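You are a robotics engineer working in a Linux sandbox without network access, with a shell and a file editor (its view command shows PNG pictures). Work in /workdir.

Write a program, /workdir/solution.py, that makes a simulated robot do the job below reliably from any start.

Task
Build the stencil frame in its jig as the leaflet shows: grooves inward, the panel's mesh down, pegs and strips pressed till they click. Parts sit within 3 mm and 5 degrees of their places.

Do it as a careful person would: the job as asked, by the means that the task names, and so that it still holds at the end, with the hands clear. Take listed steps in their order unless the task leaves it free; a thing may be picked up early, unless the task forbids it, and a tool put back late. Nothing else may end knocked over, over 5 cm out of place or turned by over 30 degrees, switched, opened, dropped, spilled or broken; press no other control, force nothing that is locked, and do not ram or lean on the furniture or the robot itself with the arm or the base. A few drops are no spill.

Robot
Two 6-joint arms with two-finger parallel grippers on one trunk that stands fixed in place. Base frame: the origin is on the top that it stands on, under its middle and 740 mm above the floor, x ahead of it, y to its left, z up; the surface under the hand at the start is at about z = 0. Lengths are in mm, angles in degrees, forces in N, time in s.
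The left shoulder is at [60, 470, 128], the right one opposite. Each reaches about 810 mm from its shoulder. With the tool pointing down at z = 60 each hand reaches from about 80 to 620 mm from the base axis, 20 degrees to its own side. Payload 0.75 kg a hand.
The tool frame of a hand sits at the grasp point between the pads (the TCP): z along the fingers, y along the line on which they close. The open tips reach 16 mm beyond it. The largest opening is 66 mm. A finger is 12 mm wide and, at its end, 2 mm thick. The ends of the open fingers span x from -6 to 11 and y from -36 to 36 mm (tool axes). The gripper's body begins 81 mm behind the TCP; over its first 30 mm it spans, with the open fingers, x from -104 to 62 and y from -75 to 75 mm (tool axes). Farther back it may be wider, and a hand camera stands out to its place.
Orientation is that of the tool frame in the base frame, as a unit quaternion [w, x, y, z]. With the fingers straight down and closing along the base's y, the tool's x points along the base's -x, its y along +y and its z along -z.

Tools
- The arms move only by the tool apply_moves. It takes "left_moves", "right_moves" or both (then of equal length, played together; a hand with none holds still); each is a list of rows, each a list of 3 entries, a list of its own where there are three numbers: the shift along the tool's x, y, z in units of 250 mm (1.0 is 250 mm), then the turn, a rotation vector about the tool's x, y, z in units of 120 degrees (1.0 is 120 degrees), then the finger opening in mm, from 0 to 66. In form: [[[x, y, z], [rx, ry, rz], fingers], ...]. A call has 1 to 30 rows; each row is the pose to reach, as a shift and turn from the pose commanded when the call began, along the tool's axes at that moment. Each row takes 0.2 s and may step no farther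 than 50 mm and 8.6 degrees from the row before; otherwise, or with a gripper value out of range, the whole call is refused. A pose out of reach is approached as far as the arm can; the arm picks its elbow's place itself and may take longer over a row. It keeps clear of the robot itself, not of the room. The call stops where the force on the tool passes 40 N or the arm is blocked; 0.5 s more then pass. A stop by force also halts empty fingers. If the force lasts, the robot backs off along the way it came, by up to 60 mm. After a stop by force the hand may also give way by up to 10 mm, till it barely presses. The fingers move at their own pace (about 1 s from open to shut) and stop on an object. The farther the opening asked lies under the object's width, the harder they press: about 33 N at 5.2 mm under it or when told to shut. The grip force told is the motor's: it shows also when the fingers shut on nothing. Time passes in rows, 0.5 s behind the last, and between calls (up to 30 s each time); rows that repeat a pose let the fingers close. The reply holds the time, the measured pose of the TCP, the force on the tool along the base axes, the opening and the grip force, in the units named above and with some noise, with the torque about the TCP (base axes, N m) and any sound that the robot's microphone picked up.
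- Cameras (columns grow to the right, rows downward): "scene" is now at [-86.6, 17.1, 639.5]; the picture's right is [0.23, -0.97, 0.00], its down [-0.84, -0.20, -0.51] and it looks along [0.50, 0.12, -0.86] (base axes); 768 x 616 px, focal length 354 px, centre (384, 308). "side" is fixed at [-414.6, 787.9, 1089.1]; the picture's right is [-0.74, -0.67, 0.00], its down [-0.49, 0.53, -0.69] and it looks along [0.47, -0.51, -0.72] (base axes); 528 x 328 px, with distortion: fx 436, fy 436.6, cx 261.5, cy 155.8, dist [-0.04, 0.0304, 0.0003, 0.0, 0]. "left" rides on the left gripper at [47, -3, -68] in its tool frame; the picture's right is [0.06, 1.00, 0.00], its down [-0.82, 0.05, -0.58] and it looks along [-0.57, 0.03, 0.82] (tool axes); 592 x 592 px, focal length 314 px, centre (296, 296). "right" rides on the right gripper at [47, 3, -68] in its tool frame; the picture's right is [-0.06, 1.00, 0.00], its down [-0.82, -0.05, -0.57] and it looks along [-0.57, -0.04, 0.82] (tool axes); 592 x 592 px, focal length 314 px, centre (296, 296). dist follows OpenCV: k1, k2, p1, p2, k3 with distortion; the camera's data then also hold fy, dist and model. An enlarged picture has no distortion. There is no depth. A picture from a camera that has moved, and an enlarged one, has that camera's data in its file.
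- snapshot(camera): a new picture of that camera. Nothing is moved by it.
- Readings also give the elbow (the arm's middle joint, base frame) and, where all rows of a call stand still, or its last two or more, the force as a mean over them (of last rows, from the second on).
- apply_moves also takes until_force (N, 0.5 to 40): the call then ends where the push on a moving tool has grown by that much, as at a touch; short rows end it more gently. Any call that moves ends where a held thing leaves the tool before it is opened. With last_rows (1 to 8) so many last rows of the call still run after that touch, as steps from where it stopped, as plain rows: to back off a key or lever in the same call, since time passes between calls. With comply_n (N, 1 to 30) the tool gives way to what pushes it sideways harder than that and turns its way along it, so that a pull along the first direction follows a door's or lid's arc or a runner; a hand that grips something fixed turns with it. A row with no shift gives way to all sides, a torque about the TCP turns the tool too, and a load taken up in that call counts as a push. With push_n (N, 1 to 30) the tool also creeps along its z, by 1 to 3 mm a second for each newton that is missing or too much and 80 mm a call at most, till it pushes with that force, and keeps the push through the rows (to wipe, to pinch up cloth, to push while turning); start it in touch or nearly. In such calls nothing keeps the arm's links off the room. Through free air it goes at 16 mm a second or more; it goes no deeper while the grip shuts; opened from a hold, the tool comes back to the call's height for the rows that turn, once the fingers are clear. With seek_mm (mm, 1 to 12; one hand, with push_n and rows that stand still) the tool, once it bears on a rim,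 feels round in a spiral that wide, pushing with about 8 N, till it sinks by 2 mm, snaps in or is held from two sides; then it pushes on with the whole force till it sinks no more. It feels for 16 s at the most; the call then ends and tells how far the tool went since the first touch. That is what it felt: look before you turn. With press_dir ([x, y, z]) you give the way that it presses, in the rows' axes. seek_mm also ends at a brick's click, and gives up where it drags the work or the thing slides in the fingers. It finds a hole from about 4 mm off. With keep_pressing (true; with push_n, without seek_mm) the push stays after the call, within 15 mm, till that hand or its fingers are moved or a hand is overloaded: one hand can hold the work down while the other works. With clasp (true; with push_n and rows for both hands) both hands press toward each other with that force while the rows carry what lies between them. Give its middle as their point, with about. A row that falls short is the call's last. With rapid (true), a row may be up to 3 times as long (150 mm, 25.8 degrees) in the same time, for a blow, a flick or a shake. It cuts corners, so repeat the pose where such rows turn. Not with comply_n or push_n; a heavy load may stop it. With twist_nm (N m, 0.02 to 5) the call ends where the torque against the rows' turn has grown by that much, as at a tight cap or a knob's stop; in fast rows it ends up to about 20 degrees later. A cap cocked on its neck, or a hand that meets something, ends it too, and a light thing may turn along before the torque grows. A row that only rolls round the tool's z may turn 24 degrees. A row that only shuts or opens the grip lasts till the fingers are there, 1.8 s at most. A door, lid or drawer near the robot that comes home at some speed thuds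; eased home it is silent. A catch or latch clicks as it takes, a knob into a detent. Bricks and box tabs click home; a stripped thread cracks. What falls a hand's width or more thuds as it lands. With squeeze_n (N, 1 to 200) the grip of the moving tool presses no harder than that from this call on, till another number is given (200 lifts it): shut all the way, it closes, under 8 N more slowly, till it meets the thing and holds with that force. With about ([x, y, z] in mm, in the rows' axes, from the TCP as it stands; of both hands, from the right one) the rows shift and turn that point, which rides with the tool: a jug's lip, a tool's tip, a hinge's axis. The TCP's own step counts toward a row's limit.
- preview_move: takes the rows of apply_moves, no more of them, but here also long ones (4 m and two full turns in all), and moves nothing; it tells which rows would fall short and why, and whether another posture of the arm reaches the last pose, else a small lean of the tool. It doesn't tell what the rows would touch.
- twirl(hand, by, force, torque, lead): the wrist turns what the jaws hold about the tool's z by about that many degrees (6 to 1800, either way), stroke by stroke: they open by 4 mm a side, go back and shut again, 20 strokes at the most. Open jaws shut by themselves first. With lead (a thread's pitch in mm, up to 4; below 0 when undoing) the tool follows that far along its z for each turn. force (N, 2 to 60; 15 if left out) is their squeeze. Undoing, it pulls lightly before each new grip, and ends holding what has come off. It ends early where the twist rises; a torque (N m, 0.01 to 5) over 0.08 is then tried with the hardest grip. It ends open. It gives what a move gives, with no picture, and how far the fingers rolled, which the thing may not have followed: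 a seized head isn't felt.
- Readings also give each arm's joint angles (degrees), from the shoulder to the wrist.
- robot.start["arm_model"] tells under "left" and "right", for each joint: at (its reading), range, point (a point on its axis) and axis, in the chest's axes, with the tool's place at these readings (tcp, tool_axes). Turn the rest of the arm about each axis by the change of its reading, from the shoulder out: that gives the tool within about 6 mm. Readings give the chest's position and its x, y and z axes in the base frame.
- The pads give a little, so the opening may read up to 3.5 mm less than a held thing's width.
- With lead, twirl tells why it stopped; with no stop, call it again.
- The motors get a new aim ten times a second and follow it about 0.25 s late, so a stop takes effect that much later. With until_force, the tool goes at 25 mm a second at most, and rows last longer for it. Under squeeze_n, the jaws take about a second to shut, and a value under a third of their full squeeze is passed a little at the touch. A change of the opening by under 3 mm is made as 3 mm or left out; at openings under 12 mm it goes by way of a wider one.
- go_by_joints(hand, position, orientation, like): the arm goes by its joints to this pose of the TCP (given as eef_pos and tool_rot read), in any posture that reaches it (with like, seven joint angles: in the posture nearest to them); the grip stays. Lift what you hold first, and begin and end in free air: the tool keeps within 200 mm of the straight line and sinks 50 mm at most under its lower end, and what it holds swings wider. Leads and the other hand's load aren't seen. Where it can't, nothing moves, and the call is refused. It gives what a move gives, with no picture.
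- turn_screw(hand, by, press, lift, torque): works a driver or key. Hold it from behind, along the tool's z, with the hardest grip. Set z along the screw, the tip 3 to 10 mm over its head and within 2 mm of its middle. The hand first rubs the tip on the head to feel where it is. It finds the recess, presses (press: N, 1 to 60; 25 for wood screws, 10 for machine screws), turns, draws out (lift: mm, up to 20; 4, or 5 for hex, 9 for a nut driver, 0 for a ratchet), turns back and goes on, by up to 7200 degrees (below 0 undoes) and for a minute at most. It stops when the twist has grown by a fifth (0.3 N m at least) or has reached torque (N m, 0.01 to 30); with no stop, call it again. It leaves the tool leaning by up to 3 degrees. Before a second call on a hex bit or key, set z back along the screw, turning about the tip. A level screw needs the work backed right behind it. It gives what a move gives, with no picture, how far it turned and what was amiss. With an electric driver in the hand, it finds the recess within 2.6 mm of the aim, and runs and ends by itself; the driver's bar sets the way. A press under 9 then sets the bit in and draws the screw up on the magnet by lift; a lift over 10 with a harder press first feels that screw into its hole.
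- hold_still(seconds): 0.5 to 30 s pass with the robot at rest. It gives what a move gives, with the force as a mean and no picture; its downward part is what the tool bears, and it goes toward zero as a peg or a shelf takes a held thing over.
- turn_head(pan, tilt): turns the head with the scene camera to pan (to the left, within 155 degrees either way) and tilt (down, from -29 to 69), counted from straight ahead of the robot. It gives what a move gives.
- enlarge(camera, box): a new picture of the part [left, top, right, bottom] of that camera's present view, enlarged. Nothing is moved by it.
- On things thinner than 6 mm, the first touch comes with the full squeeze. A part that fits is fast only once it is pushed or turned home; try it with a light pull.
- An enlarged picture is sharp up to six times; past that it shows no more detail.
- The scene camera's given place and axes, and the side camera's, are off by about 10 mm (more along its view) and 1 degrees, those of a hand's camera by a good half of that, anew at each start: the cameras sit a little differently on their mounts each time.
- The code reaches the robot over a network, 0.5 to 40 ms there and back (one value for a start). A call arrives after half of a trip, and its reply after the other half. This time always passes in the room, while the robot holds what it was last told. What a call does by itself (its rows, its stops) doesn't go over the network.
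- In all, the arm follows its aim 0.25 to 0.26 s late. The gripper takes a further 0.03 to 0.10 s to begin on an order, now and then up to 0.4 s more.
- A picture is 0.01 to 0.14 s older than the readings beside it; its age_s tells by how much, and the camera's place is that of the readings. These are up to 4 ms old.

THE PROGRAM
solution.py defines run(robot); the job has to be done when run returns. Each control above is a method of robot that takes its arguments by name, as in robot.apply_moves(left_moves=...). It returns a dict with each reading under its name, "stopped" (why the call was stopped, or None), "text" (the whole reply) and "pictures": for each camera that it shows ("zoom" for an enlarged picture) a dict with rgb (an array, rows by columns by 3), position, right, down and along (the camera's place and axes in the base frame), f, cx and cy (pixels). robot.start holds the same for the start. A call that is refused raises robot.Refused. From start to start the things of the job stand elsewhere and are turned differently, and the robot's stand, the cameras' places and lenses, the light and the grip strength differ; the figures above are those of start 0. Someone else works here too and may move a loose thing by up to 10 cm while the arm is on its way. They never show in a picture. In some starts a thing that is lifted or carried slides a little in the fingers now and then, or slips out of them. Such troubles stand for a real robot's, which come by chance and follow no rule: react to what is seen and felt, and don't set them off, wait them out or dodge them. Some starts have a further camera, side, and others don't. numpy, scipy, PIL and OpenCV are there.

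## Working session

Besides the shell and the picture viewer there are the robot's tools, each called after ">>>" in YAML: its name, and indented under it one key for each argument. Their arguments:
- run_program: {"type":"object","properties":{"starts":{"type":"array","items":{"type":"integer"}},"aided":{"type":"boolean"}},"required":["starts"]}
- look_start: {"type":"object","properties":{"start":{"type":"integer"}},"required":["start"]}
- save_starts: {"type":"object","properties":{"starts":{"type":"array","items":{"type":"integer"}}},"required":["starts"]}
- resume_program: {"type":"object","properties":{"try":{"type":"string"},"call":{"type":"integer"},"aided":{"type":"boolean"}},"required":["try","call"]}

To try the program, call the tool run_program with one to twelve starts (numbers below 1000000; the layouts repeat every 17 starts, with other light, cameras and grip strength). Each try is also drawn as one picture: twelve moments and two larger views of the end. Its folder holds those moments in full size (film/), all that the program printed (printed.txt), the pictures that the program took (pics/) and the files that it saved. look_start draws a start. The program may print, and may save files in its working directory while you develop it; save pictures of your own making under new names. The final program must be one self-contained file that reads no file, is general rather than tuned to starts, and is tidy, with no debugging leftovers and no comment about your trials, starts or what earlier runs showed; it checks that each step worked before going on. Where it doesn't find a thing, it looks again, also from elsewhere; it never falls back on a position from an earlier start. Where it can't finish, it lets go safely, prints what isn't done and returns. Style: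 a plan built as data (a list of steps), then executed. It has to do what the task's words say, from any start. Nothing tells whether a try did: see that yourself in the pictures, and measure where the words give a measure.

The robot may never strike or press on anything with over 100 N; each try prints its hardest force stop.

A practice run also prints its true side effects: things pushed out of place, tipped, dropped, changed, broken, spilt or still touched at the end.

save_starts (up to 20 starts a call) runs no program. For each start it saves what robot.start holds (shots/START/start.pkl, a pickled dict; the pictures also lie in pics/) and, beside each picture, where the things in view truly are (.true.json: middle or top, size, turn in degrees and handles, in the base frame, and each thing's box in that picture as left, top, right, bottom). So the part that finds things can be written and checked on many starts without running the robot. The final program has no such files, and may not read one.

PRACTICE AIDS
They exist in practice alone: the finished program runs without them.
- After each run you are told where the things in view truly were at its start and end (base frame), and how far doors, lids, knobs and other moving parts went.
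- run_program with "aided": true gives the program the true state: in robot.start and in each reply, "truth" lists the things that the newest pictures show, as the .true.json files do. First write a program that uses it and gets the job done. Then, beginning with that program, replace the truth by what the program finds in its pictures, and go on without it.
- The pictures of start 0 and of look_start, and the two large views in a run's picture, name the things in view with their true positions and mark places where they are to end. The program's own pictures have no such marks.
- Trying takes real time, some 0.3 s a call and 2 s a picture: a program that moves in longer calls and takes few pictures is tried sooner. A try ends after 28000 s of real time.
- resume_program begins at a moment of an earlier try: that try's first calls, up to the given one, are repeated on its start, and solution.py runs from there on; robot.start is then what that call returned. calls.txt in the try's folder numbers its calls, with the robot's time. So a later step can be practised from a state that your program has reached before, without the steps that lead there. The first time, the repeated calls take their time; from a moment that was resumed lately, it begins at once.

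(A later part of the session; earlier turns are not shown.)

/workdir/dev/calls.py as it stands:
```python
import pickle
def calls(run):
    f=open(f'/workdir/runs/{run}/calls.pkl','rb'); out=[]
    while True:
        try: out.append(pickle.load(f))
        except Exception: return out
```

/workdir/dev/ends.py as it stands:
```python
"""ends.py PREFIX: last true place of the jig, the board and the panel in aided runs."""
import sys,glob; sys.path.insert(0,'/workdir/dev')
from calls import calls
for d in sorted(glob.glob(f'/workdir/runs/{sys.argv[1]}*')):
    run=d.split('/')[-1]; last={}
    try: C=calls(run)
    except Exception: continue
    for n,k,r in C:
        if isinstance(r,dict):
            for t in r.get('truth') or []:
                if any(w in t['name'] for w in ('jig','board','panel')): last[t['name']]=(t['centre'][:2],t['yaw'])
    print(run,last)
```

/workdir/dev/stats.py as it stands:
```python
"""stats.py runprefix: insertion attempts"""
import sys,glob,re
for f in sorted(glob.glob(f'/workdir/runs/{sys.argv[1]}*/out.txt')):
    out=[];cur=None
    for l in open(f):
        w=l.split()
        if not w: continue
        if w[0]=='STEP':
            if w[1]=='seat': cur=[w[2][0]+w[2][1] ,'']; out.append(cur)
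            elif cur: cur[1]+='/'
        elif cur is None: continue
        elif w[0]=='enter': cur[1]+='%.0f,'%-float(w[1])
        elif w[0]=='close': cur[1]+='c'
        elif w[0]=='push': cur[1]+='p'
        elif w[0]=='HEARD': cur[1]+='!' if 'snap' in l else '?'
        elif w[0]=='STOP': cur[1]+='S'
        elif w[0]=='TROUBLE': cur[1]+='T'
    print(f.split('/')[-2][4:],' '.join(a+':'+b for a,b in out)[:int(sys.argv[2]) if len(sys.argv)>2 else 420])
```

>>> run_program:
  starts: [156,159,146,153,157,160,161,162]
  aided: true

```text
start 156: the program ran to its end; ended at 1140 s after 683 calls; force stops 0; side effects: none; picture: runs/034_start156/film.png
truly, at the start (base frame, mm): long frame bar middle [136.0, 291.0, 16.0], turned -160.0 degrees; short frame bar middle [448.0, -265.0, 19.0], turned -90.0 degrees; long frame bar middle [299.0, 330.0, 19.0], turned -90.0 degrees; short frame bar middle [510.0, -265.0, 19.0], turned -90.0 degrees; stencil panel middle [476.0, 333.0, 19.0], turned -3.0 degrees; corner peg middle [201.0, -110.0, 12.0], turned -167.0 degrees; corner peg middle [469.0, -398.0, 18.0], turned 150.0 degrees; corner peg middle [271.0, -450.0, 9.0], turned -92.0 degrees; corner peg middle [236.0, -427.0, 15.0], turned -13.0 degrees; locking strip middle [295.0, -205.0, 21.0], turned -90.0 degrees; locking strip middle [340.0, -442.0, 8.0], turned 133.0 degrees; locking strip middle [158.0, -235.0, 9.0], turned 25.0 degrees; locking strip middle [342.0, -325.0, 21.0], turned -90.0 degrees; locking strip middle [576.0, -248.0, 9.0], turned 91.0 degrees; locking strip middle [158.0, -358.0, 9.0], turned 9.0 degrees; frame jig middle [370.0, 30.0, 21.0], turned -90.0 degrees
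truly, at the end (base frame, mm): long frame bar middle [454.0, 30.0, 33.0], turned 90.0 degrees; short frame bar middle [371.0, 143.0, 33.0], turned -180.0 degrees; long frame bar middle [287.0, 29.0, 33.0], turned -90.0 degrees; short frame bar middle [371.0, -83.0, 33.0], turned 1.0 degrees; stencil panel middle [371.0, 31.0, 33.0], turned 90.0 degrees; corner peg middle [287.0, 142.0, 40.0], turned 101.0 degrees; corner peg middle [454.0, -83.0, 40.0], turned -114.0 degrees; corner peg middle [287.0, -84.0, 41.0], turned -44.0 degrees; corner peg middle [454.0, 143.0, 40.0], turned 11.0 degrees; locking strip middle [292.0, 74.0, 44.0], turned 90.0 degrees; locking strip middle [371.0, 138.0, 44.0], turned 1.0 degrees; locking strip middle [292.0, -16.0, 44.0], turned 90.0 degrees; locking strip middle [371.0, -78.0, 44.0], turned 1.0 degrees; locking strip middle [449.0, -15.0, 44.0], turned 90.0 degrees; locking strip middle [449.0, 75.0, 44.0], turned -90.0 degrees
The frame is built.

start 159: the program ran to its end; ended at 1183 s after 727 calls; force stops 0; side effects: none; picture: runs/034_start159/film.png
truly, at the start (base frame, mm): long frame bar middle [102.0, 177.0, 10.0], turned -99.0 degrees; short frame bar middle [448.0, -415.0, 19.0], turned -90.0 degrees; long frame bar middle [299.0, 245.0, 19.0], turned 102.0 degrees; short frame bar middle [581.0, -426.0, 15.0], turned 140.0 degrees; stencil panel middle [503.0, 212.0, 19.0], turned -90.0 degrees; corner peg middle [144.0, -265.0, 8.0], turned -25.0 degrees; corner peg middle [210.0, -424.0, 18.0], turned 169.0 degrees; corner peg middle [326.0, -306.0, 18.0], turned -51.0 degrees; corner peg middle [193.0, -494.0, 15.0], turned -67.0 degrees; locking strip middle [138.0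, -350.0, 9.0], turned -33.0 degrees; locking strip middle [200.0, -588.0, 9.0], turned -1.0 degrees; locking strip middle [275.0, -495.0, 17.0], turned -78.0 degrees; locking strip middle [275.0, -377.0, 17.0], turned -97.0 degrees; locking strip middle [389.0, -355.0, 21.0], turned -90.0 degrees; locking strip middle [327.0, -529.0, 17.0], turned 93.0 degrees; frame parts board middle [370.0, -120.0, 12.0], turned -90.0 degrees
truly, at the end (base frame, mm): long frame bar middle [287.0, -121.0, 33.0], turned -90.0 degrees; short frame bar middle [369.0, -234.0, 33.0], turned 0.0 degrees; long frame bar middle [453.0, -120.0, 33.0], turned 90.0 degrees; short frame bar middle [371.0, -8.0, 33.0], turned -180.0 degrees; stencil panel middle [371.0, -120.0, 33.0], turned -90.0 degrees; corner peg middle [287.0, -234.0, 41.0], turned 157.0 degrees; corner peg middle [454.0, -7.0, 41.0], turned -99.0 degrees; corner peg middle [287.0, -8.0, 41.0], turned -163.0 degrees; corner peg middle [453.0, -233.0, 40.0], turned 129.0 degrees; locking strip middle [369.0, -229.0, 44.0], turned 0.0 degrees; locking strip middle [292.0, -166.0, 44.0], turned -90.0 degrees; locking strip middle [371.0, -13.0, 44.0], turned -180.0 degrees; locking strip middle [449.0, -75.0, 44.0], turned 90.0 degrees; locking strip middle [448.0, -165.0, 44.0], turned 90.0 degrees; locking strip middle [292.0, -76.0, 44.0], turned 90.0 degrees
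seat peg 4: a peg cannot be brought to its place
The frame is built.

start 146: the program ran to its end; ended at 1184 s after 703 calls; force stops 0; side effects: none; picture: runs/034_start146/film.png
truly, at the start (base frame, mm): long frame bar middle [235.0, 380.0, 19.0], turned -90.0 degrees; short frame bar middle [448.0, -215.0, 19.0], turned -90.0 degrees; long frame bar middle [299.0, 380.0, 19.0], turned -90.0 degrees; short frame bar middle [609.0, -255.0, 10.0], turned -78.0 degrees; stencil panel middle [457.0, 463.0, 19.0], turned 96.0 degrees; corner peg middle [183.0, -71.0, 8.0], turned -153.0 degrees; corner peg middle [309.0, -323.0, 18.0], turned -96.0 degrees; corner peg middle [246.0, -376.0, 8.0], turned 126.0 degrees; corner peg middle [275.0, -235.0, 18.0], turned 128.0 degrees; locking strip middle [174.0, -120.0, 9.0], turned -159.0 degrees; locking strip middle [154.0, -213.0, 9.0], turned 134.0 degrees; locking strip middle [342.0, -155.0, 21.0], turned -90.0 degrees; locking strip middle [180.0, -355.0, 9.0], turned -43.0 degrees; locking strip middle [389.0, -155.0, 21.0], turned -90.0 degrees; locking strip middle [499.0, -320.0, 18.0], turned 76.0 degrees; frame jig middle [370.0, 80.0, 21.0], turned -90.0 degrees
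truly, at the end (base frame, mm): long frame bar middle [453.0, 81.0, 33.0], turned 90.0 degrees; short frame bar middle [370.0, -33.0, 33.0], turned 0.0 degrees; long frame bar middle [287.0, 80.0, 33.0], turned -90.0 degrees; short frame bar middle [370.0, 194.0, 33.0], turned -180.0 degrees; stencil panel middle [370.0, 81.0, 33.0], turned -90.0 degrees; corner peg middle [452.0, 194.0, 40.0], turned 152.0 degrees; corner peg middle [453.0, -32.0, 40.0], turned -82.0 degrees; corner peg middle [287.0, -33.0, 41.0], turned -125.0 degrees; corner peg middle [287.0, 193.0, 40.0], turned 76.0 degrees; locking strip middle [370.0, -28.0, 44.0], turned 0.0 degrees; locking strip middle [292.0, 35.0, 44.0], turned -90.0 degrees; locking strip middle [292.0, 125.0, 44.0], turned 90.0 degrees; locking strip middle [448.0, 36.0, 44.0], turned 90.0 degrees; locking strip middle [447.0, 126.0, 44.0], turned 90.0 degrees; locking strip middle [370.0, 189.0, 44.0], turned 0.0 degrees
seat peg 4: there is no way to take a peg
The frame is built.

start 153: the program ran to its end; ended at 1269 s after 744 calls; force stops 0; side effects: none; picture: runs/034_start153/film.png
truly, at the start (base frame, mm): long frame bar middle [233.0, 467.0, 19.0], turned 97.0 degrees; short frame bar middle [448.0, -215.0, 19.0], turned -90.0 degrees; long frame bar middle [299.0, 380.0, 19.0], turned -90.0 degrees; short frame bar middle [510.0, -215.0, 19.0], turned -90.0 degrees; stencil panel middle [501.0, 436.0, 19.0], turned -39.0 degrees; corner peg middle [153.0, -102.0, 9.0], turned 139.0 degrees; corner peg middle [142.0, -178.0, 9.0], turned -147.0 degrees; corner peg middle [243.0, -349.0, 18.0], turned 122.0 degrees; corner peg middle [295.0, -289.0, 25.0], turned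 -106.0 degrees; locking strip middle [295.0, -155.0, 21.0], turned -90.0 degrees; locking strip middle [348.0, -357.0, 18.0], turned 144.0 degrees; locking strip middle [342.0, -155.0, 21.0], turned -90.0 degrees; locking strip middle [593.0, -218.0, 9.0], turned -170.0 degrees; locking strip middle [166.0, -326.0, 9.0], turned 2.0 degrees; locking strip middle [389.0, -275.0, 21.0], turned -90.0 degrees; frame jig middle [370.0, 80.0, 21.0], turned -90.0 degrees
truly, at the end (base frame, mm): long frame bar middle [451.0, 80.0, 33.0], turned 90.0 degrees; short frame bar middle [369.0, -32.0, 33.0], turned 0.0 degrees; long frame bar middle [286.0, 81.0, 33.0], turned -90.0 degrees; short frame bar middle [368.0, 194.0, 33.0], turned 180.0 degrees; stencil panel middle [369.0, 81.0, 33.0], turned 90.0 degrees; corner peg middle [452.0, 193.0, 40.0], turned 94.0 degrees; corner peg middle [286.0, 194.0, 41.0], turned 106.0 degrees; corner peg middle [286.0, -32.0, 40.0], turned -141.0 degrees; corner peg middle [451.0, -33.0, 40.0], turned 82.0 degrees; locking strip middle [446.0, 125.0, 44.0], turned 89.0 degrees; locking strip middle [291.0, 36.0, 44.0], turned 90.0 degrees; locking strip middle [291.0, 126.0, 44.0], turned 90.0 degrees; locking strip middle [368.0, 189.0, 44.0], turned -1.0 degrees; locking strip middle [446.0, 35.0, 44.0], turned -90.0 degrees; locking strip middle [369.0, -27.0, 44.0], turned 0.0 degrees
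seat peg 2: the peg has slipped in the fingers
The frame is built.

start 157: the program ran to its end; ended at 1238 s after 751 calls; force stops 1, the hardest at 40 N; side effects: none; picture: runs/034_start157/film.png
truly, at the start (base frame, mm): long frame bar middle [230.0, 356.0, 19.0], turned -91.0 degrees; short frame bar middle [448.0, -265.0, 19.0], turned -90.0 degrees; long frame bar middle [299.0, 330.0, 19.0], turned -90.0 degrees; short frame bar middle [585.0, -229.0, 15.0], turned 12.0 degrees; stencil panel middle [495.0, 328.0, 19.0], turned 178.0 degrees; corner peg middle [159.0, -152.0, 9.0], turned -86.0 degrees; corner peg middle [235.0, -428.0, 9.0], turned -11.0 degrees; corner peg middle [195.0, -228.0, 15.0], turned 71.0 degrees; corner peg middle [164.0, -325.0, 15.0], turned -129.0 degrees; locking strip middle [295.0, -205.0, 21.0], turned -90.0 degrees; locking strip middle [313.0, -385.0, 17.0], turned -95.0 degrees; locking strip middle [523.0, -355.0, 18.0], turned -28.0 degrees; locking strip middle [182.0, -398.0, 9.0], turned 124.0 degrees; locking strip middle [389.0, -205.0, 21.0], turned -90.0 degrees; locking strip middle [313.0, -297.0, 21.0], turned -56.0 degrees
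truly, at the end (base frame, mm): long frame bar middle [452.0, 29.0, 33.0], turned 90.0 degrees; short frame bar middle [369.0, -83.0, 33.0], turned -1.0 degrees; long frame bar middle [286.0, 31.0, 33.0], turned -90.0 degrees; short frame bar middle [368.0, 144.0, 33.0], turned 179.0 degrees; stencil panel middle [370.0, 30.0, 33.0], turned -90.0 degrees; corner peg middle [452.0, 142.0, 40.0], turned 84.0 degrees; corner peg middle [451.0, -84.0, 40.0], turned -53.0 degrees; corner peg middle [286.0, 144.0, 40.0], turned -40.0 degrees; corner peg middle [286.0, -82.0, 40.0], turned 57.0 degrees; locking strip middle [291.0, -14.0, 44.0], turned 90.0 degrees; locking strip middle [447.0, 74.0, 44.0], turned -90.0 degrees; locking strip middle [291.0, 76.0, 44.0], turned -90.0 degrees; locking strip middle [368.0, 139.0, 44.0], turned -1.0 degrees; locking strip middle [369.0, -78.0, 44.0], turned -1.0 degrees; locking strip middle [446.0, -16.0, 44.0], turned 90.0 degrees
seat short bar 1: a short bar is no longer where it was
The frame is built.

start 160: the program ran to its end; ended at 1354 s after 799 calls; force stops 0; side effects: none; picture: runs/034_start160/film.png
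truly, at the start (base frame, mm): long frame bar middle [199.0, 389.0, 18.0], turned -98.0 degrees; short frame bar middle [448.0, -215.0, 19.0], turned -90.0 degrees; long frame bar middle [299.0, 380.0, 19.0], turned -90.0 degrees; short frame bar middle [583.0, -227.0, 15.0], turned 137.0 degrees; stencil panel middle [457.0, 473.0, 19.0], turned -165.0 degrees; corner peg middle [138.0, -144.0, 9.0], turned -116.0 degrees; corner peg middle [406.0, -364.0, 12.0], turned -89.0 degrees; corner peg middle [261.0, -351.0, 18.0], turned -144.0 degrees; corner peg middle [274.0, -293.0, 18.0], turned -40.0 degrees; locking strip middle [295.0, -155.0, 21.0], turned -90.0 degrees; locking strip middle [325.0, -381.0, 14.0], turned 64.0 degrees; locking strip middle [170.0, -260.0, 8.0], turned -142.0 degrees; locking strip middle [342.0, -275.0, 21.0], turned -90.0 degrees; locking strip middle [389.0, -155.0, 21.0], turned -90.0 degrees; locking strip middle [184.0, -386.0, 9.0], turned -37.0 degrees; frame jig middle [370.0, 80.0, 21.0], turned -90.0 degrees
truly, at the end (base frame, mm): long frame bar middle [454.0, 81.0, 33.0], turned 90.0 degrees; short frame bar middle [371.0, -33.0, 33.0], turned 1.0 degrees; long frame bar middle [287.0, 79.0, 33.0], turned -90.0 degrees; short frame bar middle [370.0, 193.0, 33.0], turned -180.0 degrees; stencil panel middle [370.0, 81.0, 33.0], turned -90.0 degrees; corner peg middle [287.0, 192.0, 40.0], turned 86.0 degrees; corner peg middle [453.0, 194.0, 41.0], turned 97.0 degrees; corner peg middle [454.0, -32.0, 40.0], turned -80.0 degrees; corner peg middle [287.0, -34.0, 40.0], turned -129.0 degrees; locking strip middle [449.0, 126.0, 44.0], turned 90.0 degrees; locking strip middle [449.0, 36.0, 44.0], turned -90.0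 degrees; locking strip middle [371.0, -28.0, 44.0], turned 1.0 degrees; locking strip middle [292.0, 34.0, 44.0], turned 90.0 degrees; locking strip middle [292.0, 124.0, 44.0], turned 90.0 degrees; locking strip middle [370.0, 188.0, 44.0], turned 0.0 degrees
The frame is built.

start 161: the program ran to its end; ended at 1260 s after 744 calls; force stops 0; side effects: none; picture: runs/034_start161/film.png
truly, at the start (base frame, mm): long frame bar middle [210.0, 359.0, 19.0], turned -87.0 degrees; short frame bar middle [471.0, -205.0, 19.0], turned 81.0 degrees; long frame bar middle [299.0, 380.0, 19.0], turned -90.0 degrees; short frame bar middle [554.0, -295.0, 16.0], turned 79.0 degrees; stencil panel middle [450.0, 463.0, 19.0], turned 131.0 degrees; corner peg middle [135.0, -126.0, 9.0], turned -47.0 degrees; corner peg middle [243.0, -394.0, 9.0], turned -33.0 degrees; corner peg middle [150.0, -346.0, 8.0], turned 145.0 degrees; corner peg middle [259.0, -278.0, 18.0], turned -148.0 degrees; locking strip middle [295.0, -155.0, 21.0], turned -90.0 degrees; locking strip middle [295.0, -353.0, 18.0], turned 71.0 degrees; locking strip middle [184.0, -312.0, 12.0], turned -93.0 degrees; locking strip middle [182.0, -203.0, 8.0], turned 95.0 degrees; locking strip middle [397.0, -376.0, 14.0], turned 116.0 degrees; locking strip middle [389.0, -275.0, 21.0], turned -90.0 degrees; frame jig middle [370.0, 80.0, 21.0], turned -90.0 degrees
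truly, at the end (base frame, mm): long frame bar middle [453.0, 81.0, 33.0], turned 90.0 degrees; short frame bar middle [370.0, -33.0, 33.0], turned 0.0 degrees; long frame bar middle [286.0, 80.0, 33.0], turned -90.0 degrees; short frame bar middle [368.0, 194.0, 33.0], turned -180.0 degrees; stencil panel middle [370.0, 81.0, 33.0], turned -89.0 degrees; corner peg middle [287.0, -33.0, 40.0], turned -141.0 degrees; corner peg middle [452.0, 194.0, 41.0], turned 85.0 degrees; corner peg middle [453.0, -32.0, 40.0], turned 9.0 degrees; corner peg middle [286.0, 193.0, 40.0], turned 99.0 degrees; locking strip middle [370.0, -28.0, 44.0], turned 0.0 degrees; locking strip middle [448.0, 36.0, 44.0], turned -90.0 degrees; locking strip middle [447.0, 126.0, 44.0], turned -90.0 degrees; locking strip middle [368.0, 189.0, 44.0], turned 0.0 degrees; locking strip middle [291.0, 125.0, 44.0], turned -90.0 degrees; locking strip middle [291.0, 35.0, 44.0], turned 90.0 degrees
seat long bar 1: a long bar is no longer where it was
The frame is built.

start 162: the program ran to its end; ended at 1241 s after 772 calls; force stops 0; side effects: none; picture: runs/034_start162/film.png
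truly, at the start (base frame, mm): long frame bar middle [235.0, 380.0, 19.0], turned -90.0 degrees; short frame bar middle [448.0, -215.0, 19.0], turned -90.0 degrees; long frame bar middle [299.0, 380.0, 19.0], turned -90.0 degrees; short frame bar middle [554.0, -246.0, 15.0], turned 98.0 degrees; stencil panel middle [445.0, 440.0, 19.0], turned 97.0 degrees; corner peg middle [226.0, -79.0, 18.0], turned -80.0 degrees; corner peg middle [396.0, -95.0, 18.0], turned -117.0 degrees; corner peg middle [328.0, -352.0, 18.0], turned 44.0 degrees; corner peg middle [229.0, -328.0, 18.0], turned -82.0 degrees; locking strip middle [157.0, -145.0, 9.0], turned 72.0 degrees; locking strip middle [142.0, -242.0, 9.0], turned -138.0 degrees; locking strip middle [148.0, -350.0, 9.0], turned 153.0 degrees; locking strip middle [307.0, -201.0, 17.0], turned 7.0 degrees; locking strip middle [399.0, -209.0, 20.0], turned -98.0 degrees; locking strip middle [252.0, -389.0, 8.0], turned -146.0 degrees; frame jig middle [370.0, 80.0, 21.0], turned -90.0 degrees
truly, at the end (base frame, mm): long frame bar middle [454.0, 81.0, 33.0], turned 90.0 degrees; short frame bar middle [371.0, -33.0, 33.0], turned 0.0 degrees; long frame bar middle [288.0, 80.0, 33.0], turned -90.0 degrees; short frame bar middle [371.0, 194.0, 33.0], turned -180.0 degrees; stencil panel middle [372.0, 81.0, 33.0], turned -90.0 degrees; corner peg middle [287.0, -33.0, 40.0], turned -160.0 degrees; corner peg middle [454.0, 194.0, 40.0], turned 109.0 degrees; corner peg middle [454.0, -32.0, 40.0], turned -116.0 degrees; corner peg middle [288.0, 193.0, 41.0], turned -39.0 degrees; locking strip middle [371.0, -28.0, 44.0], turned 0.0 degrees; locking strip middle [292.0, 35.0, 44.0], turned 90.0 degrees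; locking strip middle [449.0, 36.0, 44.0], turned 90.0 degrees; locking strip middle [371.0, 189.0, 44.0], turned 1.0 degrees; locking strip middle [449.0, 126.0, 44.0], turned -90.0 degrees; locking strip middle [293.0, 125.0, 44.0], turned 90.0 degrees
seat long bar 2: the long bar has slipped in the fingers
seat peg 4: a peg is no longer where it was
The frame is built.
```

```bash
cd /workdir && export OMP_NUM_THREADS=1 && python3 dev/ends.py 034; python3 dev/stats.py 034; grep TROUBLE runs/034_start*/out.txt
```

```text
034_start146 {'stencil panel': ([370.0, 81.0], -90.0), 'frame jig': ([370.0, 80.0], -90.0), 'frame parts board': ([370.0, 80.0], -90.0)}
034_start153 {'stencil panel': ([369.0, 81.0], 90.0), 'frame jig': ([370.0, 80.0], -90.0), 'frame parts board': ([370.0, 80.0], -90.0)}
034_start156 {'stencil panel': ([371.0, 31.0], 90.0), 'frame jig': ([370.0, 30.0], -90.0), 'frame parts board': ([370.0, 30.0], -90.0)}
034_start157 {'stencil panel': ([370.0, 30.0], -90.0), 'frame jig': ([370.0, 30.0], -90.0), 'frame parts board': ([370.0, 30.0], -90.0)}
034_start159 {'stencil panel': ([371.0, -120.0], -90.0), 'frame parts board': ([370.0, -120.0], -90.0), 'frame jig': ([370.0, -120.0], -90.0)}
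034_start160 {'stencil panel': ([370.0, 81.0], -90.0), 'frame jig': ([370.0, 80.0], -90.0), 'frame parts board': ([370.0, 80.0], -90.0)}
034_start161 {'stencil panel': ([370.0, 81.0], -89.0), 'frame jig': ([370.0, 80.0], -90.0), 'frame parts board': ([370.0, 80.0], -90.0)}
034_start162 {'stencil panel': ([372.0, 81.0], -90.0), 'frame jig': ([370.0, 80.0], -90.0), 'frame parts board': ([370.0, 80.0], -90.0)}
start146 lo:c5, lo:c7, sh:c5, sh:cc4, pe:c4,p/p!p pe:cc4,p/pp!p pe:cc4,pp/ppp!p pe:T pe:cc6,pp/ppp!p pa:c6, st:c7,/p!p st:c6,/pp!p st:c7,/p!p st:cc1,p/p!p st:cc3,p/p!p st:c4,/ppp!p/
start153 lo:c4, lo:c2,5, sh:c6, sh:cc6, pe:cc4,p/pp!p pe:cST pe:cc6,pp/pp!p pe:cc5,p/p!p pe:c4,p/p!p pa:c4, st:c4,p/!p st:c4,!p st:c5,p/p!p st:cc0,5,/p!p st:c4,/pp!p st:cc1,pppp5,p/p!p/
start156 lo:c4, lo:c5, sh:c4, sh:cc6, pe:c4,pp/ppp!p pe:c5,pp/p!p pe:cc4,pp/pp!p pe:cc5,pp/p!p pa:c1,5,3,2, st:c3,p/p!p st:c2,p/!p st:c-0,0,4,p/p!p st:c4,p/!p st:c6,/p!p st:cc6,/!p/
start157 lo:c5, lo:c5, sh:T sh:c9, sh:cc5, pe:cc5,pp/p!p pe:cc4,pp/pp!p pe:cc0,5,pp/pppS!p pe:cc5,p/p!p pa:c5, st:c4,p/p!p st:c6,/p!p st:c3,p/pp!p st:c3,p/ppp!p st:c-0,0,5,/p!p st:cc5,/p!p/
start159 lo:c5, lo:c3, lo:c3, sh:c6, sh:c7, pe:cc5,p/p!p pe:c5,pp/p!p pe:cc3,p/p!p pe:cT pe:cc5,pp/ppp!p pa:c5, st:c2,p/p!p st:c5,/p!p st:c0,0,-0,6,/p!p st:c1,pppp5,/p!p st:c3,/p!p st:c5,/pp!p/
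start160 lo:c6, lo:c6, sh:c7, sh:cc5, pe:cc4,pp/ppp!p pe:cc0,4,pp/pp!p pe:c4,pp/p!p pe:cc4,p/ppp!p pa:c6, st:ccc0,4,p/!p st:c4,p/p!p st:cc6,/pp!p st:cc4,p/pp!p st:c-0,5,/!p st:cc5,/p!p/
start161 lo:T lo:c6, lo:c3, sh:c6, sh:cc6, pe:cc4,pp/p!p pe:cc3,pp/ppp!p pe:cc5,pp/ppp!p pe:cc4,pp/p!p pa:c4, st:c1,pppp2,p/pp!p st:c3,p/p!p st:c-0,6,/p!p st:cc3,p/p!p st:c4,p/p!p st:cc4,p/p!p/
start162 lo:c2,4, lo:cST lo:c5, sh:c4, sh:cc8, pe:c4,pp/p!p pe:c-0,4,pp/ppp!p pe:cc5,p/pp!p pe:T pe:c-3,4,p/pp!p pa:c9, st:c4,!p st:c5,/p!p st:c1,pc5,p/pp!p st:cc4,/pp!p st:cc6,/!p st:c2,p/p!p/
runs/034_start146/out.txt:TROUBLE seat peg 4 there is no way to take a peg 373 [('fit_part', 2671), ('next_part', 2147)]
runs/034_start153/out.txt:TROUBLE seat peg 2 the peg has slipped in the fingers 284 [('fit_part', 2674), ('pick_up', 2468), ('wring_out', 2437), ('follow', 886), ('send', 875)]
runs/034_start157/out.txt:TROUBLE seat short bar 1 a short bar is no longer where it was 146 [('fit_part', 2674), ('pick_up', 2453)]
runs/034_start159/out.txt:TROUBLE seat peg 4 a peg cannot be brought to its place 393 [('fit_part', 2679), ('bring', 2659)]
runs/034_start161/out.txt:TROUBLE seat long bar 1 a long bar is no longer where it was 86 [('fit_part', 2674), ('pick_up', 2453)]
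runs/034_start162/out.txt:TROUBLE seat long bar 2 the long bar has slipped in the fingers 117 [('fit_part', 2674), ('pick_up', 2469), ('slide', 902), ('follow', 886), ('send', 875)]
runs/034_start162/out.txt:TROUBLE seat peg 4 a peg is no longer where it was 413 [('fit_part', 2674), ('pick_up', 2453)]
```

```bash
cd /workdir && cat dev/final.py && cat exp/log.py | head -80
```

```text
"""final.py [out]: the program without its debug lines."""
import glob,sys,re,ast,builtins
out=sys.argv[1] if len(sys.argv)>1 else '/workdir/solution.py'
parts=[open(f).read().strip('\n') for f in sorted(glob.glob('/workdir/src/*.py'))]
lines=[l for l in '\n\n\n'.join(parts).split('\n') if not l.lstrip().startswith('say(')]
txt='\n'.join(re.sub(r'\bdbg(, dbg)* = ','',l) for l in lines)+'\n'
tree=ast.parse(txt); open(out,'w').write(txt)
print(len(lines),'lines; longest',max(map(len,lines)))
for w in ('say','show','blame','dbg','truth','pickle','open'):
    for i,l in enumerate(txt.split('\n')):
        if re.search(r'\b%s\('%w,l) or w in('dbg','truth','pickle') and w in l: print('LEFT',i+1,l)
names=lambda n,c:[x.id for x in ast.walk(n) if isinstance(x,ast.Name) and isinstance(x.ctx,c)]
loaded=set(names(tree,ast.Load))|{x.attr for x in ast.walk(tree) if isinstance(x,ast.Attribute) and isinstance(x.ctx,ast.Load)}
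stored=set(names(tree,ast.Store))|{a.arg for a in ast.walk(tree) if isinstance(a,ast.arg)}|set(dir(builtins))
for n in ast.walk(tree):
    if isinstance(n,(ast.FunctionDef,ast.ClassDef)):
        stored.add(n.name)
        if n.name not in loaded and not n.name.startswith('__') and n.name!='run': print('unused def',n.name)
    if isinstance(n,ast.ExceptHandler): stored.add(n.name)
    if isinstance(n,ast.alias):
        stored.add(n.asname or n.name)
        if (n.asname or n.name) not in loaded: print('unused import',n.name)
    if isinstance(n,ast.FunctionDef):
        u=(set(names(n,ast.Store))|{a.arg for a in n.args.args})-set(names(n,ast.Load))-{'_','self'}
        if u: print('unused local',n.name,u)
    if isinstance(n,ast.Attribute) and isinstance(n.ctx,ast.Store) and n.attr not in loaded: print('unused attr',n.attr)
for n in tree.body:
    if isinstance(n,ast.Assign):
        for x in names(n,ast.Store):
            if x not in loaded: print('unused global',x)
print('undefined',set(names(tree,ast.Load))-stored)
import pickle as _pickle, time as _time, traceback as _traceback
np.set_printoptions(precision=2, suppress=True, linewidth=190)
_OUT = [None]
def _mb(): return __import__('resource').getrusage(0).ru_maxrss >> 10
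def say(*a):
    if a[0] == 'STEP': a += (_mb(),)
    if _OUT[0] is None: _OUT[0] = open('out.txt', 'w')
    print(*[round(float(x), 2) if isinstance(x, (float, np.floating)) else x for x in a], file=_OUT[0], flush=True)
class _Logged:
    def __init__(s, r):
        s.r = r; s.start = r.start; s.Refused = r.Refused; s.n = 0; s.f = open('calls.pkl', 'wb'); s.clock = 0; s.put('start', {}, r.start)
    def put(s, name, kw, rep):
        if isinstance(rep, dict):
            s.clock = rep.get('clock', s.clock)
            rep = dict(rep, pictures={k: dict(p, rgb=cv2.imencode('.png', p['rgb'])[1] if name == 'start' else None) for k, p in (rep.get('pictures') or {}).items()})
        _pickle.dump((name, kw, rep), s.f); s.f.flush()
    def __getattr__(s, name):
        def call(**kw):
            try: rep = getattr(s.r, name)(**kw)
            except s.Refused as e: s.put(name, kw, str(e)); say('REFUSED', name, e); raise
            s.n += 1; s.put(name, kw, rep)
            if rep.get('stopped'): say('  STOP', s.n, rep['stopped'][:95])
            if rep.get('heard'): say('  HEARD', s.n, rep['heard'])
            return rep
        return call
ROBOT = [None]
def _wrap(f):
    def run(robot):
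        ROBOT[0] = r = _Logged(robot); t = _time.time()
        try: f(r)
        except BaseException: say(_traceback.format_exc())
        say('END calls', r.n, 'clock', r.clock, 'wall', _time.time() - t, 'cpu', _time.process_time(), 'MB', _mb())
    return run
_SHOWN = [0]
def show(traces):
    _SHOWN[0] += 1; ims = []
    for v in dict.fromkeys(t.view for t in traces):
        im = (255 * (v.rgb / 255.) ** .7).astype(np.uint8)
        for t in traces:
            if t.count and t.view is v:
                for p, q in zip(t.pixel, t.match(np.zeros(t.count), .3)[2]): cv2.circle(im, tuple((p * 16).round().astype(int).tolist()), 14, (0, 255, 0) if q > .3 else (255, 0, 0), -1, cv2.LINE_AA, 4)
        ims.append(cv2.resize(im, (592 * im.shape[1] // im.shape[0], 592)))
    cv2.imwrite(f'fit{_SHOWN[0]:03d}.jpg', np.hstack(ims)[..., ::-1])
    return f'#{_SHOWN[0]}@{ROBOT[0].n}'
def blame(e):
    return [(f.name, f.lineno) for f in _traceback.extract_tb(e.__traceback__)[1:]] if isinstance(e, Trouble) else _traceback.format_exc()
run = _wrap(run)
```

```bash
cd /workdir && cp -r src /tmp/src_034 && python3 dev/final.py && cp solution.py /tmp/final_034.py
```

```text
2810 lines; longest 148
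unused local panel_guesses {'bodies'}
unused local slot_guesses {'bodies'}
unused local stick_guesses {'bodies'}
undefined set()
```

>>> run_program:
  starts: [163,164,165,166,167,168,169,170]

```text
start 163: the program ran to its end; ended at 1145 s after 705 calls; force stops 0; side effects: none; picture: runs/035_start163/film.png
truly, at the start (base frame, mm): long frame bar middle [235.0, 380.0, 19.0], turned -90.0 degrees; short frame bar middle [448.0, -215.0, 19.0], turned -90.0 degrees; long frame bar middle [299.0, 380.0, 19.0], turned -90.0 degrees; short frame bar middle [609.0, -256.0, 10.0], turned -78.0 degrees; stencil panel middle [457.0, 463.0, 19.0], turned 96.0 degrees; corner peg middle [183.0, -72.0, 8.0], turned -153.0 degrees; corner peg middle [309.0, -324.0, 18.0], turned -96.0 degrees; corner peg middle [246.0, -376.0, 8.0], turned 126.0 degrees; corner peg middle [275.0, -235.0, 18.0], turned 128.0 degrees; locking strip middle [174.0, -120.0, 9.0], turned -159.0 degrees; locking strip middle [154.0, -213.0, 9.0], turned 134.0 degrees; locking strip middle [342.0, -155.0, 21.0], turned -90.0 degrees; locking strip middle [180.0, -355.0, 9.0], turned -43.0 degrees; locking strip middle [389.0, -155.0, 21.0], turned -90.0 degrees; locking strip middle [499.0, -320.0, 18.0], turned 76.0 degrees; frame jig middle [370.0, 80.0, 21.0], turned -90.0 degrees
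truly, at the end (base frame, mm): long frame bar middle [452.0, 79.0, 33.0], turned 90.0 degrees; short frame bar middle [369.0, -33.0, 33.0], turned -1.0 degrees; long frame bar middle [286.0, 81.0, 33.0], turned -90.0 degrees; short frame bar middle [369.0, 194.0, 33.0], turned 179.0 degrees; stencil panel middle [370.0, 79.0, 33.0], turned -90.0 degrees; corner peg middle [286.0, -32.0, 41.0], turned -102.0 degrees; corner peg middle [452.0, -34.0, 40.0], turned -84.0 degrees; corner peg middle [452.0, 192.0, 41.0], turned 100.0 degrees; corner peg middle [286.0, 194.0, 40.0], turned 90.0 degrees; locking strip middle [291.0, 36.0, 44.0], turned 90.0 degrees; locking strip middle [369.0, -28.0, 44.0], turned 180.0 degrees; locking strip middle [447.0, 34.0, 44.0], turned 89.0 degrees; locking strip middle [369.0, 189.0, 44.0], turned 179.0 degrees; locking strip middle [447.0, 124.0, 44.0], turned -90.0 degrees; locking strip middle [291.0, 126.0, 44.0], turned -90.0 degrees
The frame is built.

start 164: the program ran to its end; ended at 1319 s after 815 calls; force stops 0; side effects: none; picture: runs/035_start164/film.png
truly, at the start (base frame, mm): long frame bar middle [222.0, 404.0, 19.0], turned -90.0 degrees; short frame bar middle [448.0, -215.0, 19.0], turned -90.0 degrees; long frame bar middle [299.0, 380.0, 19.0], turned -90.0 degrees; short frame bar middle [510.0, -215.0, 19.0], turned -90.0 degrees; stencil panel middle [490.0, 461.0, 19.0], turned 152.0 degrees; corner peg middle [175.0, -105.0, 9.0], turned -3.0 degrees; corner peg middle [190.0, -340.0, 9.0], turned 105.0 degrees; corner peg middle [178.0, -282.0, 9.0], turned 173.0 degrees; corner peg middle [226.0, -381.0, 8.0], turned -46.0 degrees; locking strip middle [149.0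, -114.0, 9.0], turned -58.0 degrees; locking strip middle [341.0, -216.0, 18.0], turned -180.0 degrees; locking strip middle [315.0, -103.0, 17.0], turned 8.0 degrees; locking strip middle [289.0, -389.0, 9.0], turned 146.0 degrees; locking strip middle [580.0, -182.0, 9.0], turned 126.0 degrees; locking strip middle [396.0, -347.0, 18.0], turned 89.0 degrees; frame jig middle [370.0, 80.0, 21.0], turned -90.0 degrees
truly, at the end (base frame, mm): long frame bar middle [452.0, 80.0, 33.0], turned 90.0 degrees; short frame bar middle [369.0, -33.0, 33.0], turned 0.0 degrees; long frame bar middle [287.0, 81.0, 33.0], turned -90.0 degrees; short frame bar middle [370.0, 193.0, 33.0], turned 180.0 degrees; stencil panel middle [370.0, 80.0, 33.0], turned 90.0 degrees; corner peg middle [287.0, 194.0, 40.0], turned -66.0 degrees; corner peg middle [453.0, -33.0, 40.0], turned -87.0 degrees; corner peg middle [452.0, 193.0, 40.0], turned -100.0 degrees; corner peg middle [287.0, -32.0, 41.0], turned -147.0 degrees; locking strip middle [369.0, -28.0, 44.0], turned -180.0 degrees; locking strip middle [448.0, 35.0, 44.0], turned 90.0 degrees; locking strip middle [370.0, 188.0, 44.0], turned 0.0 degrees; locking strip middle [292.0, 126.0, 44.0], turned 90.0 degrees; locking strip middle [447.0, 125.0, 44.0], turned 90.0 degrees; locking strip middle [292.0, 36.0, 44.0], turned 90.0 degrees
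seat strip 5: a strip cannot be made out
seat strip 6: a strip cannot be made out
The frame is built.

start 165: the program ran to its end; ended at 1238 s after 720 calls; force stops 0; side effects: none; picture: runs/035_start165/film.png
truly, at the start (base frame, mm): long frame bar middle [229.0, 452.0, 19.0], turned 100.0 degrees; short frame bar middle [448.0, -215.0, 19.0], turned -90.0 degrees; long frame bar middle [299.0, 380.0, 19.0], turned -90.0 degrees; short frame bar middle [510.0, -215.0, 19.0], turned -90.0 degrees; stencil panel middle [409.0, 460.0, 19.0], turned -89.0 degrees; corner peg middle [184.0, -104.0, 15.0], turned -175.0 degrees; corner peg middle [554.0, -226.0, 9.0], turned 110.0 degrees; corner peg middle [170.0, -348.0, 8.0], turned -9.0 degrees; corner peg middle [346.0, -215.0, 18.0], turned -6.0 degrees; locking strip middle [295.0, -155.0, 21.0], turned -90.0 degrees; locking strip middle [223.0, -390.0, 8.0], turned -47.0 degrees; locking strip middle [365.0, -118.0, 18.0], turned 91.0 degrees; locking strip middle [165.0, -250.0, 9.0], turned -165.0 degrees; locking strip middle [313.0, -380.0, 8.0], turned 12.0 degrees; locking strip middle [578.0, -172.0, 9.0], turned -177.0 degrees; frame jig middle [370.0, 80.0, 21.0], turned -90.0 degrees
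truly, at the end (base frame, mm): long frame bar middle [452.0, 80.0, 33.0], turned 90.0 degrees; short frame bar middle [369.0, 194.0, 33.0], turned -180.0 degrees; long frame bar middle [286.0, 80.0, 33.0], turned -90.0 degrees; short frame bar middle [369.0, -33.0, 33.0], turned 0.0 degrees; stencil panel middle [370.0, 80.0, 33.0], turned 90.0 degrees; corner peg middle [452.0, 193.0, 40.0], turned -154.0 degrees; corner peg middle [286.0, 193.0, 41.0], turned 89.0 degrees; corner peg middle [451.0, -33.0, 40.0], turned -115.0 degrees; corner peg middle [286.0, -33.0, 40.0], turned -141.0 degrees; locking strip middle [291.0, 35.0, 44.0], turned -90.0 degrees; locking strip middle [447.0, 125.0, 44.0], turned -90.0 degrees; locking strip middle [447.0, 35.0, 44.0], turned -90.0 degrees; locking strip middle [369.0, -28.0, 44.0], turned 0.0 degrees; locking strip middle [291.0, 125.0, 44.0], turned -90.0 degrees; locking strip middle [369.0, 189.0, 44.0], turned 0.0 degrees
The frame is built.

start 166: the program ran to its end; ended at 1204 s after 733 calls; force stops 0; side effects: none; picture: runs/035_start166/film.png
truly, at the start (base frame, mm): long frame bar middle [235.0, 480.0, 19.0], turned -90.0 degrees; short frame bar middle [448.0, -115.0, 19.0], turned -90.0 degrees; long frame bar middle [299.0, 480.0, 19.0], turned -90.0 degrees; short frame bar middle [510.0, -115.0, 19.0], turned -90.0 degrees; stencil panel middle [539.0, 493.0, 19.0], turned 168.0 degrees; corner peg middle [150.0, -11.0, 9.0], turned 45.0 degrees; corner peg middle [188.0, -97.0, 9.0], turned -176.0 degrees; corner peg middle [394.0, -282.0, 8.0], turned -125.0 degrees; corner peg middle [570.0, -133.0, 15.0], turned -20.0 degrees; locking strip middle [295.0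, -55.0, 21.0], turned -90.0 degrees; locking strip middle [138.0, -156.0, 9.0], turned 44.0 degrees; locking strip middle [194.0, -174.0, 8.0], turned 96.0 degrees; locking strip middle [157.0, -250.0, 9.0], turned -177.0 degrees; locking strip middle [321.0, -286.0, 8.0], turned 151.0 degrees; locking strip middle [389.0, -175.0, 21.0], turned -90.0 degrees; frame jig middle [370.0, 180.0, 21.0], turned -90.0 degrees
truly, at the end (base frame, mm): long frame bar middle [286.0, 180.0, 33.0], turned -90.0 degrees; short frame bar middle [369.0, 294.0, 33.0], turned -180.0 degrees; long frame bar middle [453.0, 181.0, 33.0], turned 90.0 degrees; short frame bar middle [370.0, 67.0, 33.0], turned 0.0 degrees; stencil panel middle [371.0, 180.0, 33.0], turned 90.0 degrees; corner peg middle [287.0, 67.0, 41.0], turned 99.0 degrees; corner peg middle [286.0, 293.0, 41.0], turned -169.0 degrees; corner peg middle [453.0, 68.0, 41.0], turned -169.0 degrees; corner peg middle [453.0, 294.0, 40.0], turned 21.0 degrees; locking strip middle [448.0, 136.0, 44.0], turned -89.0 degrees; locking strip middle [291.0, 225.0, 44.0], turned -90.0 degrees; locking strip middle [369.0, 289.0, 44.0], turned 180.0 degrees; locking strip middle [292.0, 135.0, 44.0], turned 90.0 degrees; locking strip middle [370.0, 72.0, 44.0], turned 0.0 degrees; locking strip middle [448.0, 226.0, 44.0], turned 91.0 degrees
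The frame is built.

start 167: the program ran to its end; ended at 1355 s after 847 calls; force stops 0; side effects: none; picture: runs/035_start167/film.png
truly, at the start (base frame, mm): long frame bar middle [117.0, 273.0, 10.0], turned 73.0 degrees; short frame bar middle [455.0, -294.0, 19.0], turned -93.0 degrees; long frame bar middle [299.0, 280.0, 19.0], turned -90.0 degrees; short frame bar middle [577.0, -346.0, 15.0], turned 52.0 degrees; stencil panel middle [460.0, 367.0, 19.0], turned 111.0 degrees; corner peg middle [169.0, -246.0, 9.0], turned -115.0 degrees; corner peg middle [388.0, -463.0, 12.0], turned -179.0 degrees; corner peg middle [192.0, -437.0, 15.0], turned -33.0 degrees; corner peg middle [277.0, -431.0, 18.0], turned 119.0 degrees; locking strip middle [264.0, -231.0, 18.0], turned -83.0 degrees; locking strip middle [142.0, -337.0, 9.0], turned 71.0 degrees; locking strip middle [288.0, -323.0, 17.0], turned -148.0 degrees; locking strip middle [255.0, -491.0, 9.0], turned 109.0 degrees; locking strip middle [389.0, -255.0, 21.0], turned -90.0 degrees; locking strip middle [389.0, -375.0, 21.0], turned -90.0 degrees
truly, at the end (base frame, mm): long frame bar middle [453.0, -20.0, 33.0], turned 90.0 degrees; short frame bar middle [370.0, -133.0, 33.0], turned 0.0 degrees; long frame bar middle [287.0, -20.0, 33.0], turned -90.0 degrees; short frame bar middle [370.0, 93.0, 33.0], turned -180.0 degrees; stencil panel middle [369.0, -21.0, 33.0], turned -90.0 degrees; corner peg middle [287.0, 93.0, 40.0], turned 87.0 degrees; corner peg middle [287.0, -133.0, 40.0], turned -62.0 degrees; corner peg middle [453.0, -132.0, 40.0], turned -103.0 degrees; corner peg middle [453.0, 93.0, 40.0], turned 169.0 degrees; locking strip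 middle [370.0, 88.0, 44.0], turned 180.0 degrees; locking strip middle [448.0, 25.0, 44.0], turned -90.0 degrees; locking strip middle [292.0, 25.0, 44.0], turned -90.0 degrees; locking strip middle [292.0, -65.0, 44.0], turned 90.0 degrees; locking strip middle [448.0, -65.0, 44.0], turned 90.0 degrees; locking strip middle [370.0, -128.0, 44.0], turned 0.0 degrees
seat short bar 2: the short bar has slipped in the fingers
The frame is built.

start 168: the program ran to its end; ended at 1388 s after 895 calls; force stops 0; side effects: none; picture: runs/035_start168/film.png
truly, at the start (base frame, mm): long frame bar middle [174.0, 241.0, 16.0], turned -71.0 degrees; short frame bar middle [448.0, -415.0, 19.0], turned -90.0 degrees; long frame bar middle [299.0, 180.0, 19.0], turned -90.0 degrees; short frame bar middle [510.0, -415.0, 19.0], turned -90.0 degrees; stencil panel middle [487.0, 229.0, 19.0], turned 47.0 degrees; corner peg middle [142.0, -291.0, 9.0], turned 134.0 degrees; corner peg middle [551.0, -399.0, 9.0], turned 4.0 degrees; corner peg middle [374.0, -415.0, 18.0], turned -86.0 degrees; corner peg middle [267.0, -523.0, 18.0], turned -178.0 degrees; locking strip middle [295.0, -355.0, 21.0], turned -90.0 degrees; locking strip middle [373.0, -558.0, 18.0], turned -155.0 degrees; locking strip middle [576.0, -459.0, 9.0], turned -2.0 degrees; locking strip middle [248.0, -595.0, 8.0], turned -78.0 degrees; locking strip middle [376.0, -320.0, 20.0], turned 62.0 degrees; locking strip middle [368.0, -476.0, 17.0], turned 87.0 degrees; frame jig middle [370.0, -120.0, 21.0], turned -90.0 degrees
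truly, at the end (base frame, mm): long frame bar middle [453.0, -119.0, 33.0], turned 90.0 degrees; short frame bar middle [369.0, -6.0, 33.0], turned -180.0 degrees; long frame bar middle [287.0, -119.0, 33.0], turned -90.0 degrees; short frame bar middle [370.0, -232.0, 33.0], turned 0.0 degrees; stencil panel middle [369.0, -120.0, 33.0], turned 90.0 degrees; corner peg middle [454.0, -232.0, 40.0], turned 60.0 degrees; corner peg middle [287.0, -232.0, 40.0], turned -140.0 degrees; corner peg middle [287.0, -6.0, 40.0], turned 101.0 degrees; corner peg middle [452.0, -6.0, 40.0], turned -17.0 degrees; locking strip middle [448.0, -164.0, 44.0], turned -90.0 degrees; locking strip middle [292.0, -164.0, 44.0], turned -90.0 degrees; locking strip middle [292.0, -74.0, 44.0], turned 90.0 degrees; locking strip middle [447.0, -74.0, 44.0], turned 90.0 degrees; locking strip middle [370.0, -227.0, 44.0], turned 0.0 degrees; locking strip middle [369.0, -11.0, 44.0], turned 0.0 degrees
seat peg 3: a peg is no longer where it was
seat panel 1: the panel has slipped in the fingers
seat panel 1: the panel has slipped in the fingers
The frame is built.

start 169: the program ran to its end; ended at 1192 s after 701 calls; force stops 0; side effects: none; picture: runs/035_start169/film.png
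truly, at the start (base frame, mm): long frame bar middle [141.0, 209.0, 16.0], turned -24.0 degrees; short frame bar middle [448.0, -415.0, 19.0], turned -90.0 degrees; long frame bar middle [299.0, 180.0, 19.0], turned -90.0 degrees; short frame bar middle [516.0, -462.0, 19.0], turned -86.0 degrees; stencil panel middle [468.0, 251.0, 19.0], turned 30.0 degrees; corner peg middle [211.0, -296.0, 18.0], turned -13.0 degrees; corner peg middle [368.0, -472.0, 18.0], turned 175.0 degrees; corner peg middle [187.0, -338.0, 9.0], turned -84.0 degrees; corner peg middle [277.0, -454.0, 18.0], turned 175.0 degrees; locking strip middle [295.0, -355.0, 21.0], turned -90.0 degrees; locking strip middle [308.0, -520.0, 17.0], turned -3.0 degrees; locking strip middle [307.0, -591.0, 8.0], turned 36.0 degrees; locking strip middle [426.0, -558.0, 18.0], turned 152.0 degrees; locking strip middle [357.0, -413.0, 21.0], turned -151.0 degrees; locking strip middle [594.0, -398.0, 9.0], turned 81.0 degrees; frame parts board middle [370.0, -120.0, 12.0], turned -90.0 degrees
truly, at the end (base frame, mm): long frame bar middle [286.0, -121.0, 33.0], turned -90.0 degrees; short frame bar middle [370.0, -233.0, 33.0], turned 0.0 degrees; long frame bar middle [452.0, -119.0, 33.0], turned 90.0 degrees; short frame bar middle [369.0, -7.0, 33.0], turned -179.0 degrees; stencil panel middle [370.0, -121.0, 33.0], turned 90.0 degrees; corner peg middle [286.0, -8.0, 40.0], turned 81.0 degrees; corner peg middle [287.0, -234.0, 41.0], turned -64.0 degrees; corner peg middle [452.0, -6.0, 41.0], turned -120.0 degrees; corner peg middle [453.0, -232.0, 40.0], turned 174.0 degrees; locking strip middle [448.0, -164.0, 44.0], turned 91.0 degrees; locking strip middle [370.0, -228.0, 44.0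], turned 0.0 degrees; locking strip middle [369.0, -12.0, 44.0], turned -179.0 degrees; locking strip middle [291.0, -166.0, 44.0], turned 90.0 degrees; locking strip middle [447.0, -74.0, 44.0], turned 90.0 degrees; locking strip middle [291.0, -76.0, 44.0], turned 89.0 degrees
The frame is built.

start 170: the program ran to its end; ended at 1279 s after 763 calls; force stops 0; side effects: none; picture: runs/035_start170/film.png
truly, at the start (base frame, mm): long frame bar middle [233.0, 467.0, 19.0], turned 97.0 degrees; short frame bar middle [448.0, -215.0, 19.0], turned -90.0 degrees; long frame bar middle [299.0, 380.0, 19.0], turned -90.0 degrees; short frame bar middle [510.0, -215.0, 19.0], turned -90.0 degrees; stencil panel middle [501.0, 436.0, 19.0], turned -39.0 degrees; corner peg middle [153.0, -102.0, 9.0], turned 139.0 degrees; corner peg middle [142.0, -178.0, 9.0], turned -147.0 degrees; corner peg middle [243.0, -349.0, 18.0], turned 122.0 degrees; corner peg middle [295.0, -289.0, 25.0], turned -106.0 degrees; locking strip middle [295.0, -155.0, 21.0], turned -90.0 degrees; locking strip middle [348.0, -357.0, 18.0], turned 144.0 degrees; locking strip middle [342.0, -155.0, 21.0], turned -90.0 degrees; locking strip middle [593.0, -218.0, 9.0], turned -170.0 degrees; locking strip middle [166.0, -326.0, 9.0], turned 2.0 degrees; locking strip middle [389.0, -275.0, 21.0], turned -90.0 degrees; frame jig middle [370.0, 80.0, 21.0], turned -90.0 degrees
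truly, at the end (base frame, mm): long frame bar middle [451.0, 79.0, 33.0], turned 90.0 degrees; short frame bar middle [367.0, -34.0, 33.0], turned 0.0 degrees; long frame bar middle [285.0, 80.0, 33.0], turned -90.0 degrees; short frame bar middle [368.0, 193.0, 33.0], turned 180.0 degrees; stencil panel middle [368.0, 80.0, 33.0], turned 90.0 degrees; corner peg middle [451.0, 192.0, 41.0], turned 89.0 degrees; corner peg middle [286.0, 193.0, 40.0], turned 98.0 degrees; corner peg middle [285.0, -33.0, 41.0], turned -142.0 degrees; corner peg middle [450.0, -34.0, 40.0], turned 1.0 degrees; locking strip middle [290.0, 125.0, 44.0], turned 90.0 degrees; locking strip middle [367.0, -29.0, 44.0], turned 180.0 degrees; locking strip middle [446.0, 124.0, 44.0], turned -90.0 degrees; locking strip middle [368.0, 188.0, 44.0], turned 0.0 degrees; locking strip middle [446.0, 34.0, 44.0], turned -90.0 degrees; locking strip middle [290.0, 35.0, 44.0], turned 90.0 degrees
seat peg 3: the peg has slipped in the fingers
The frame is built.
```

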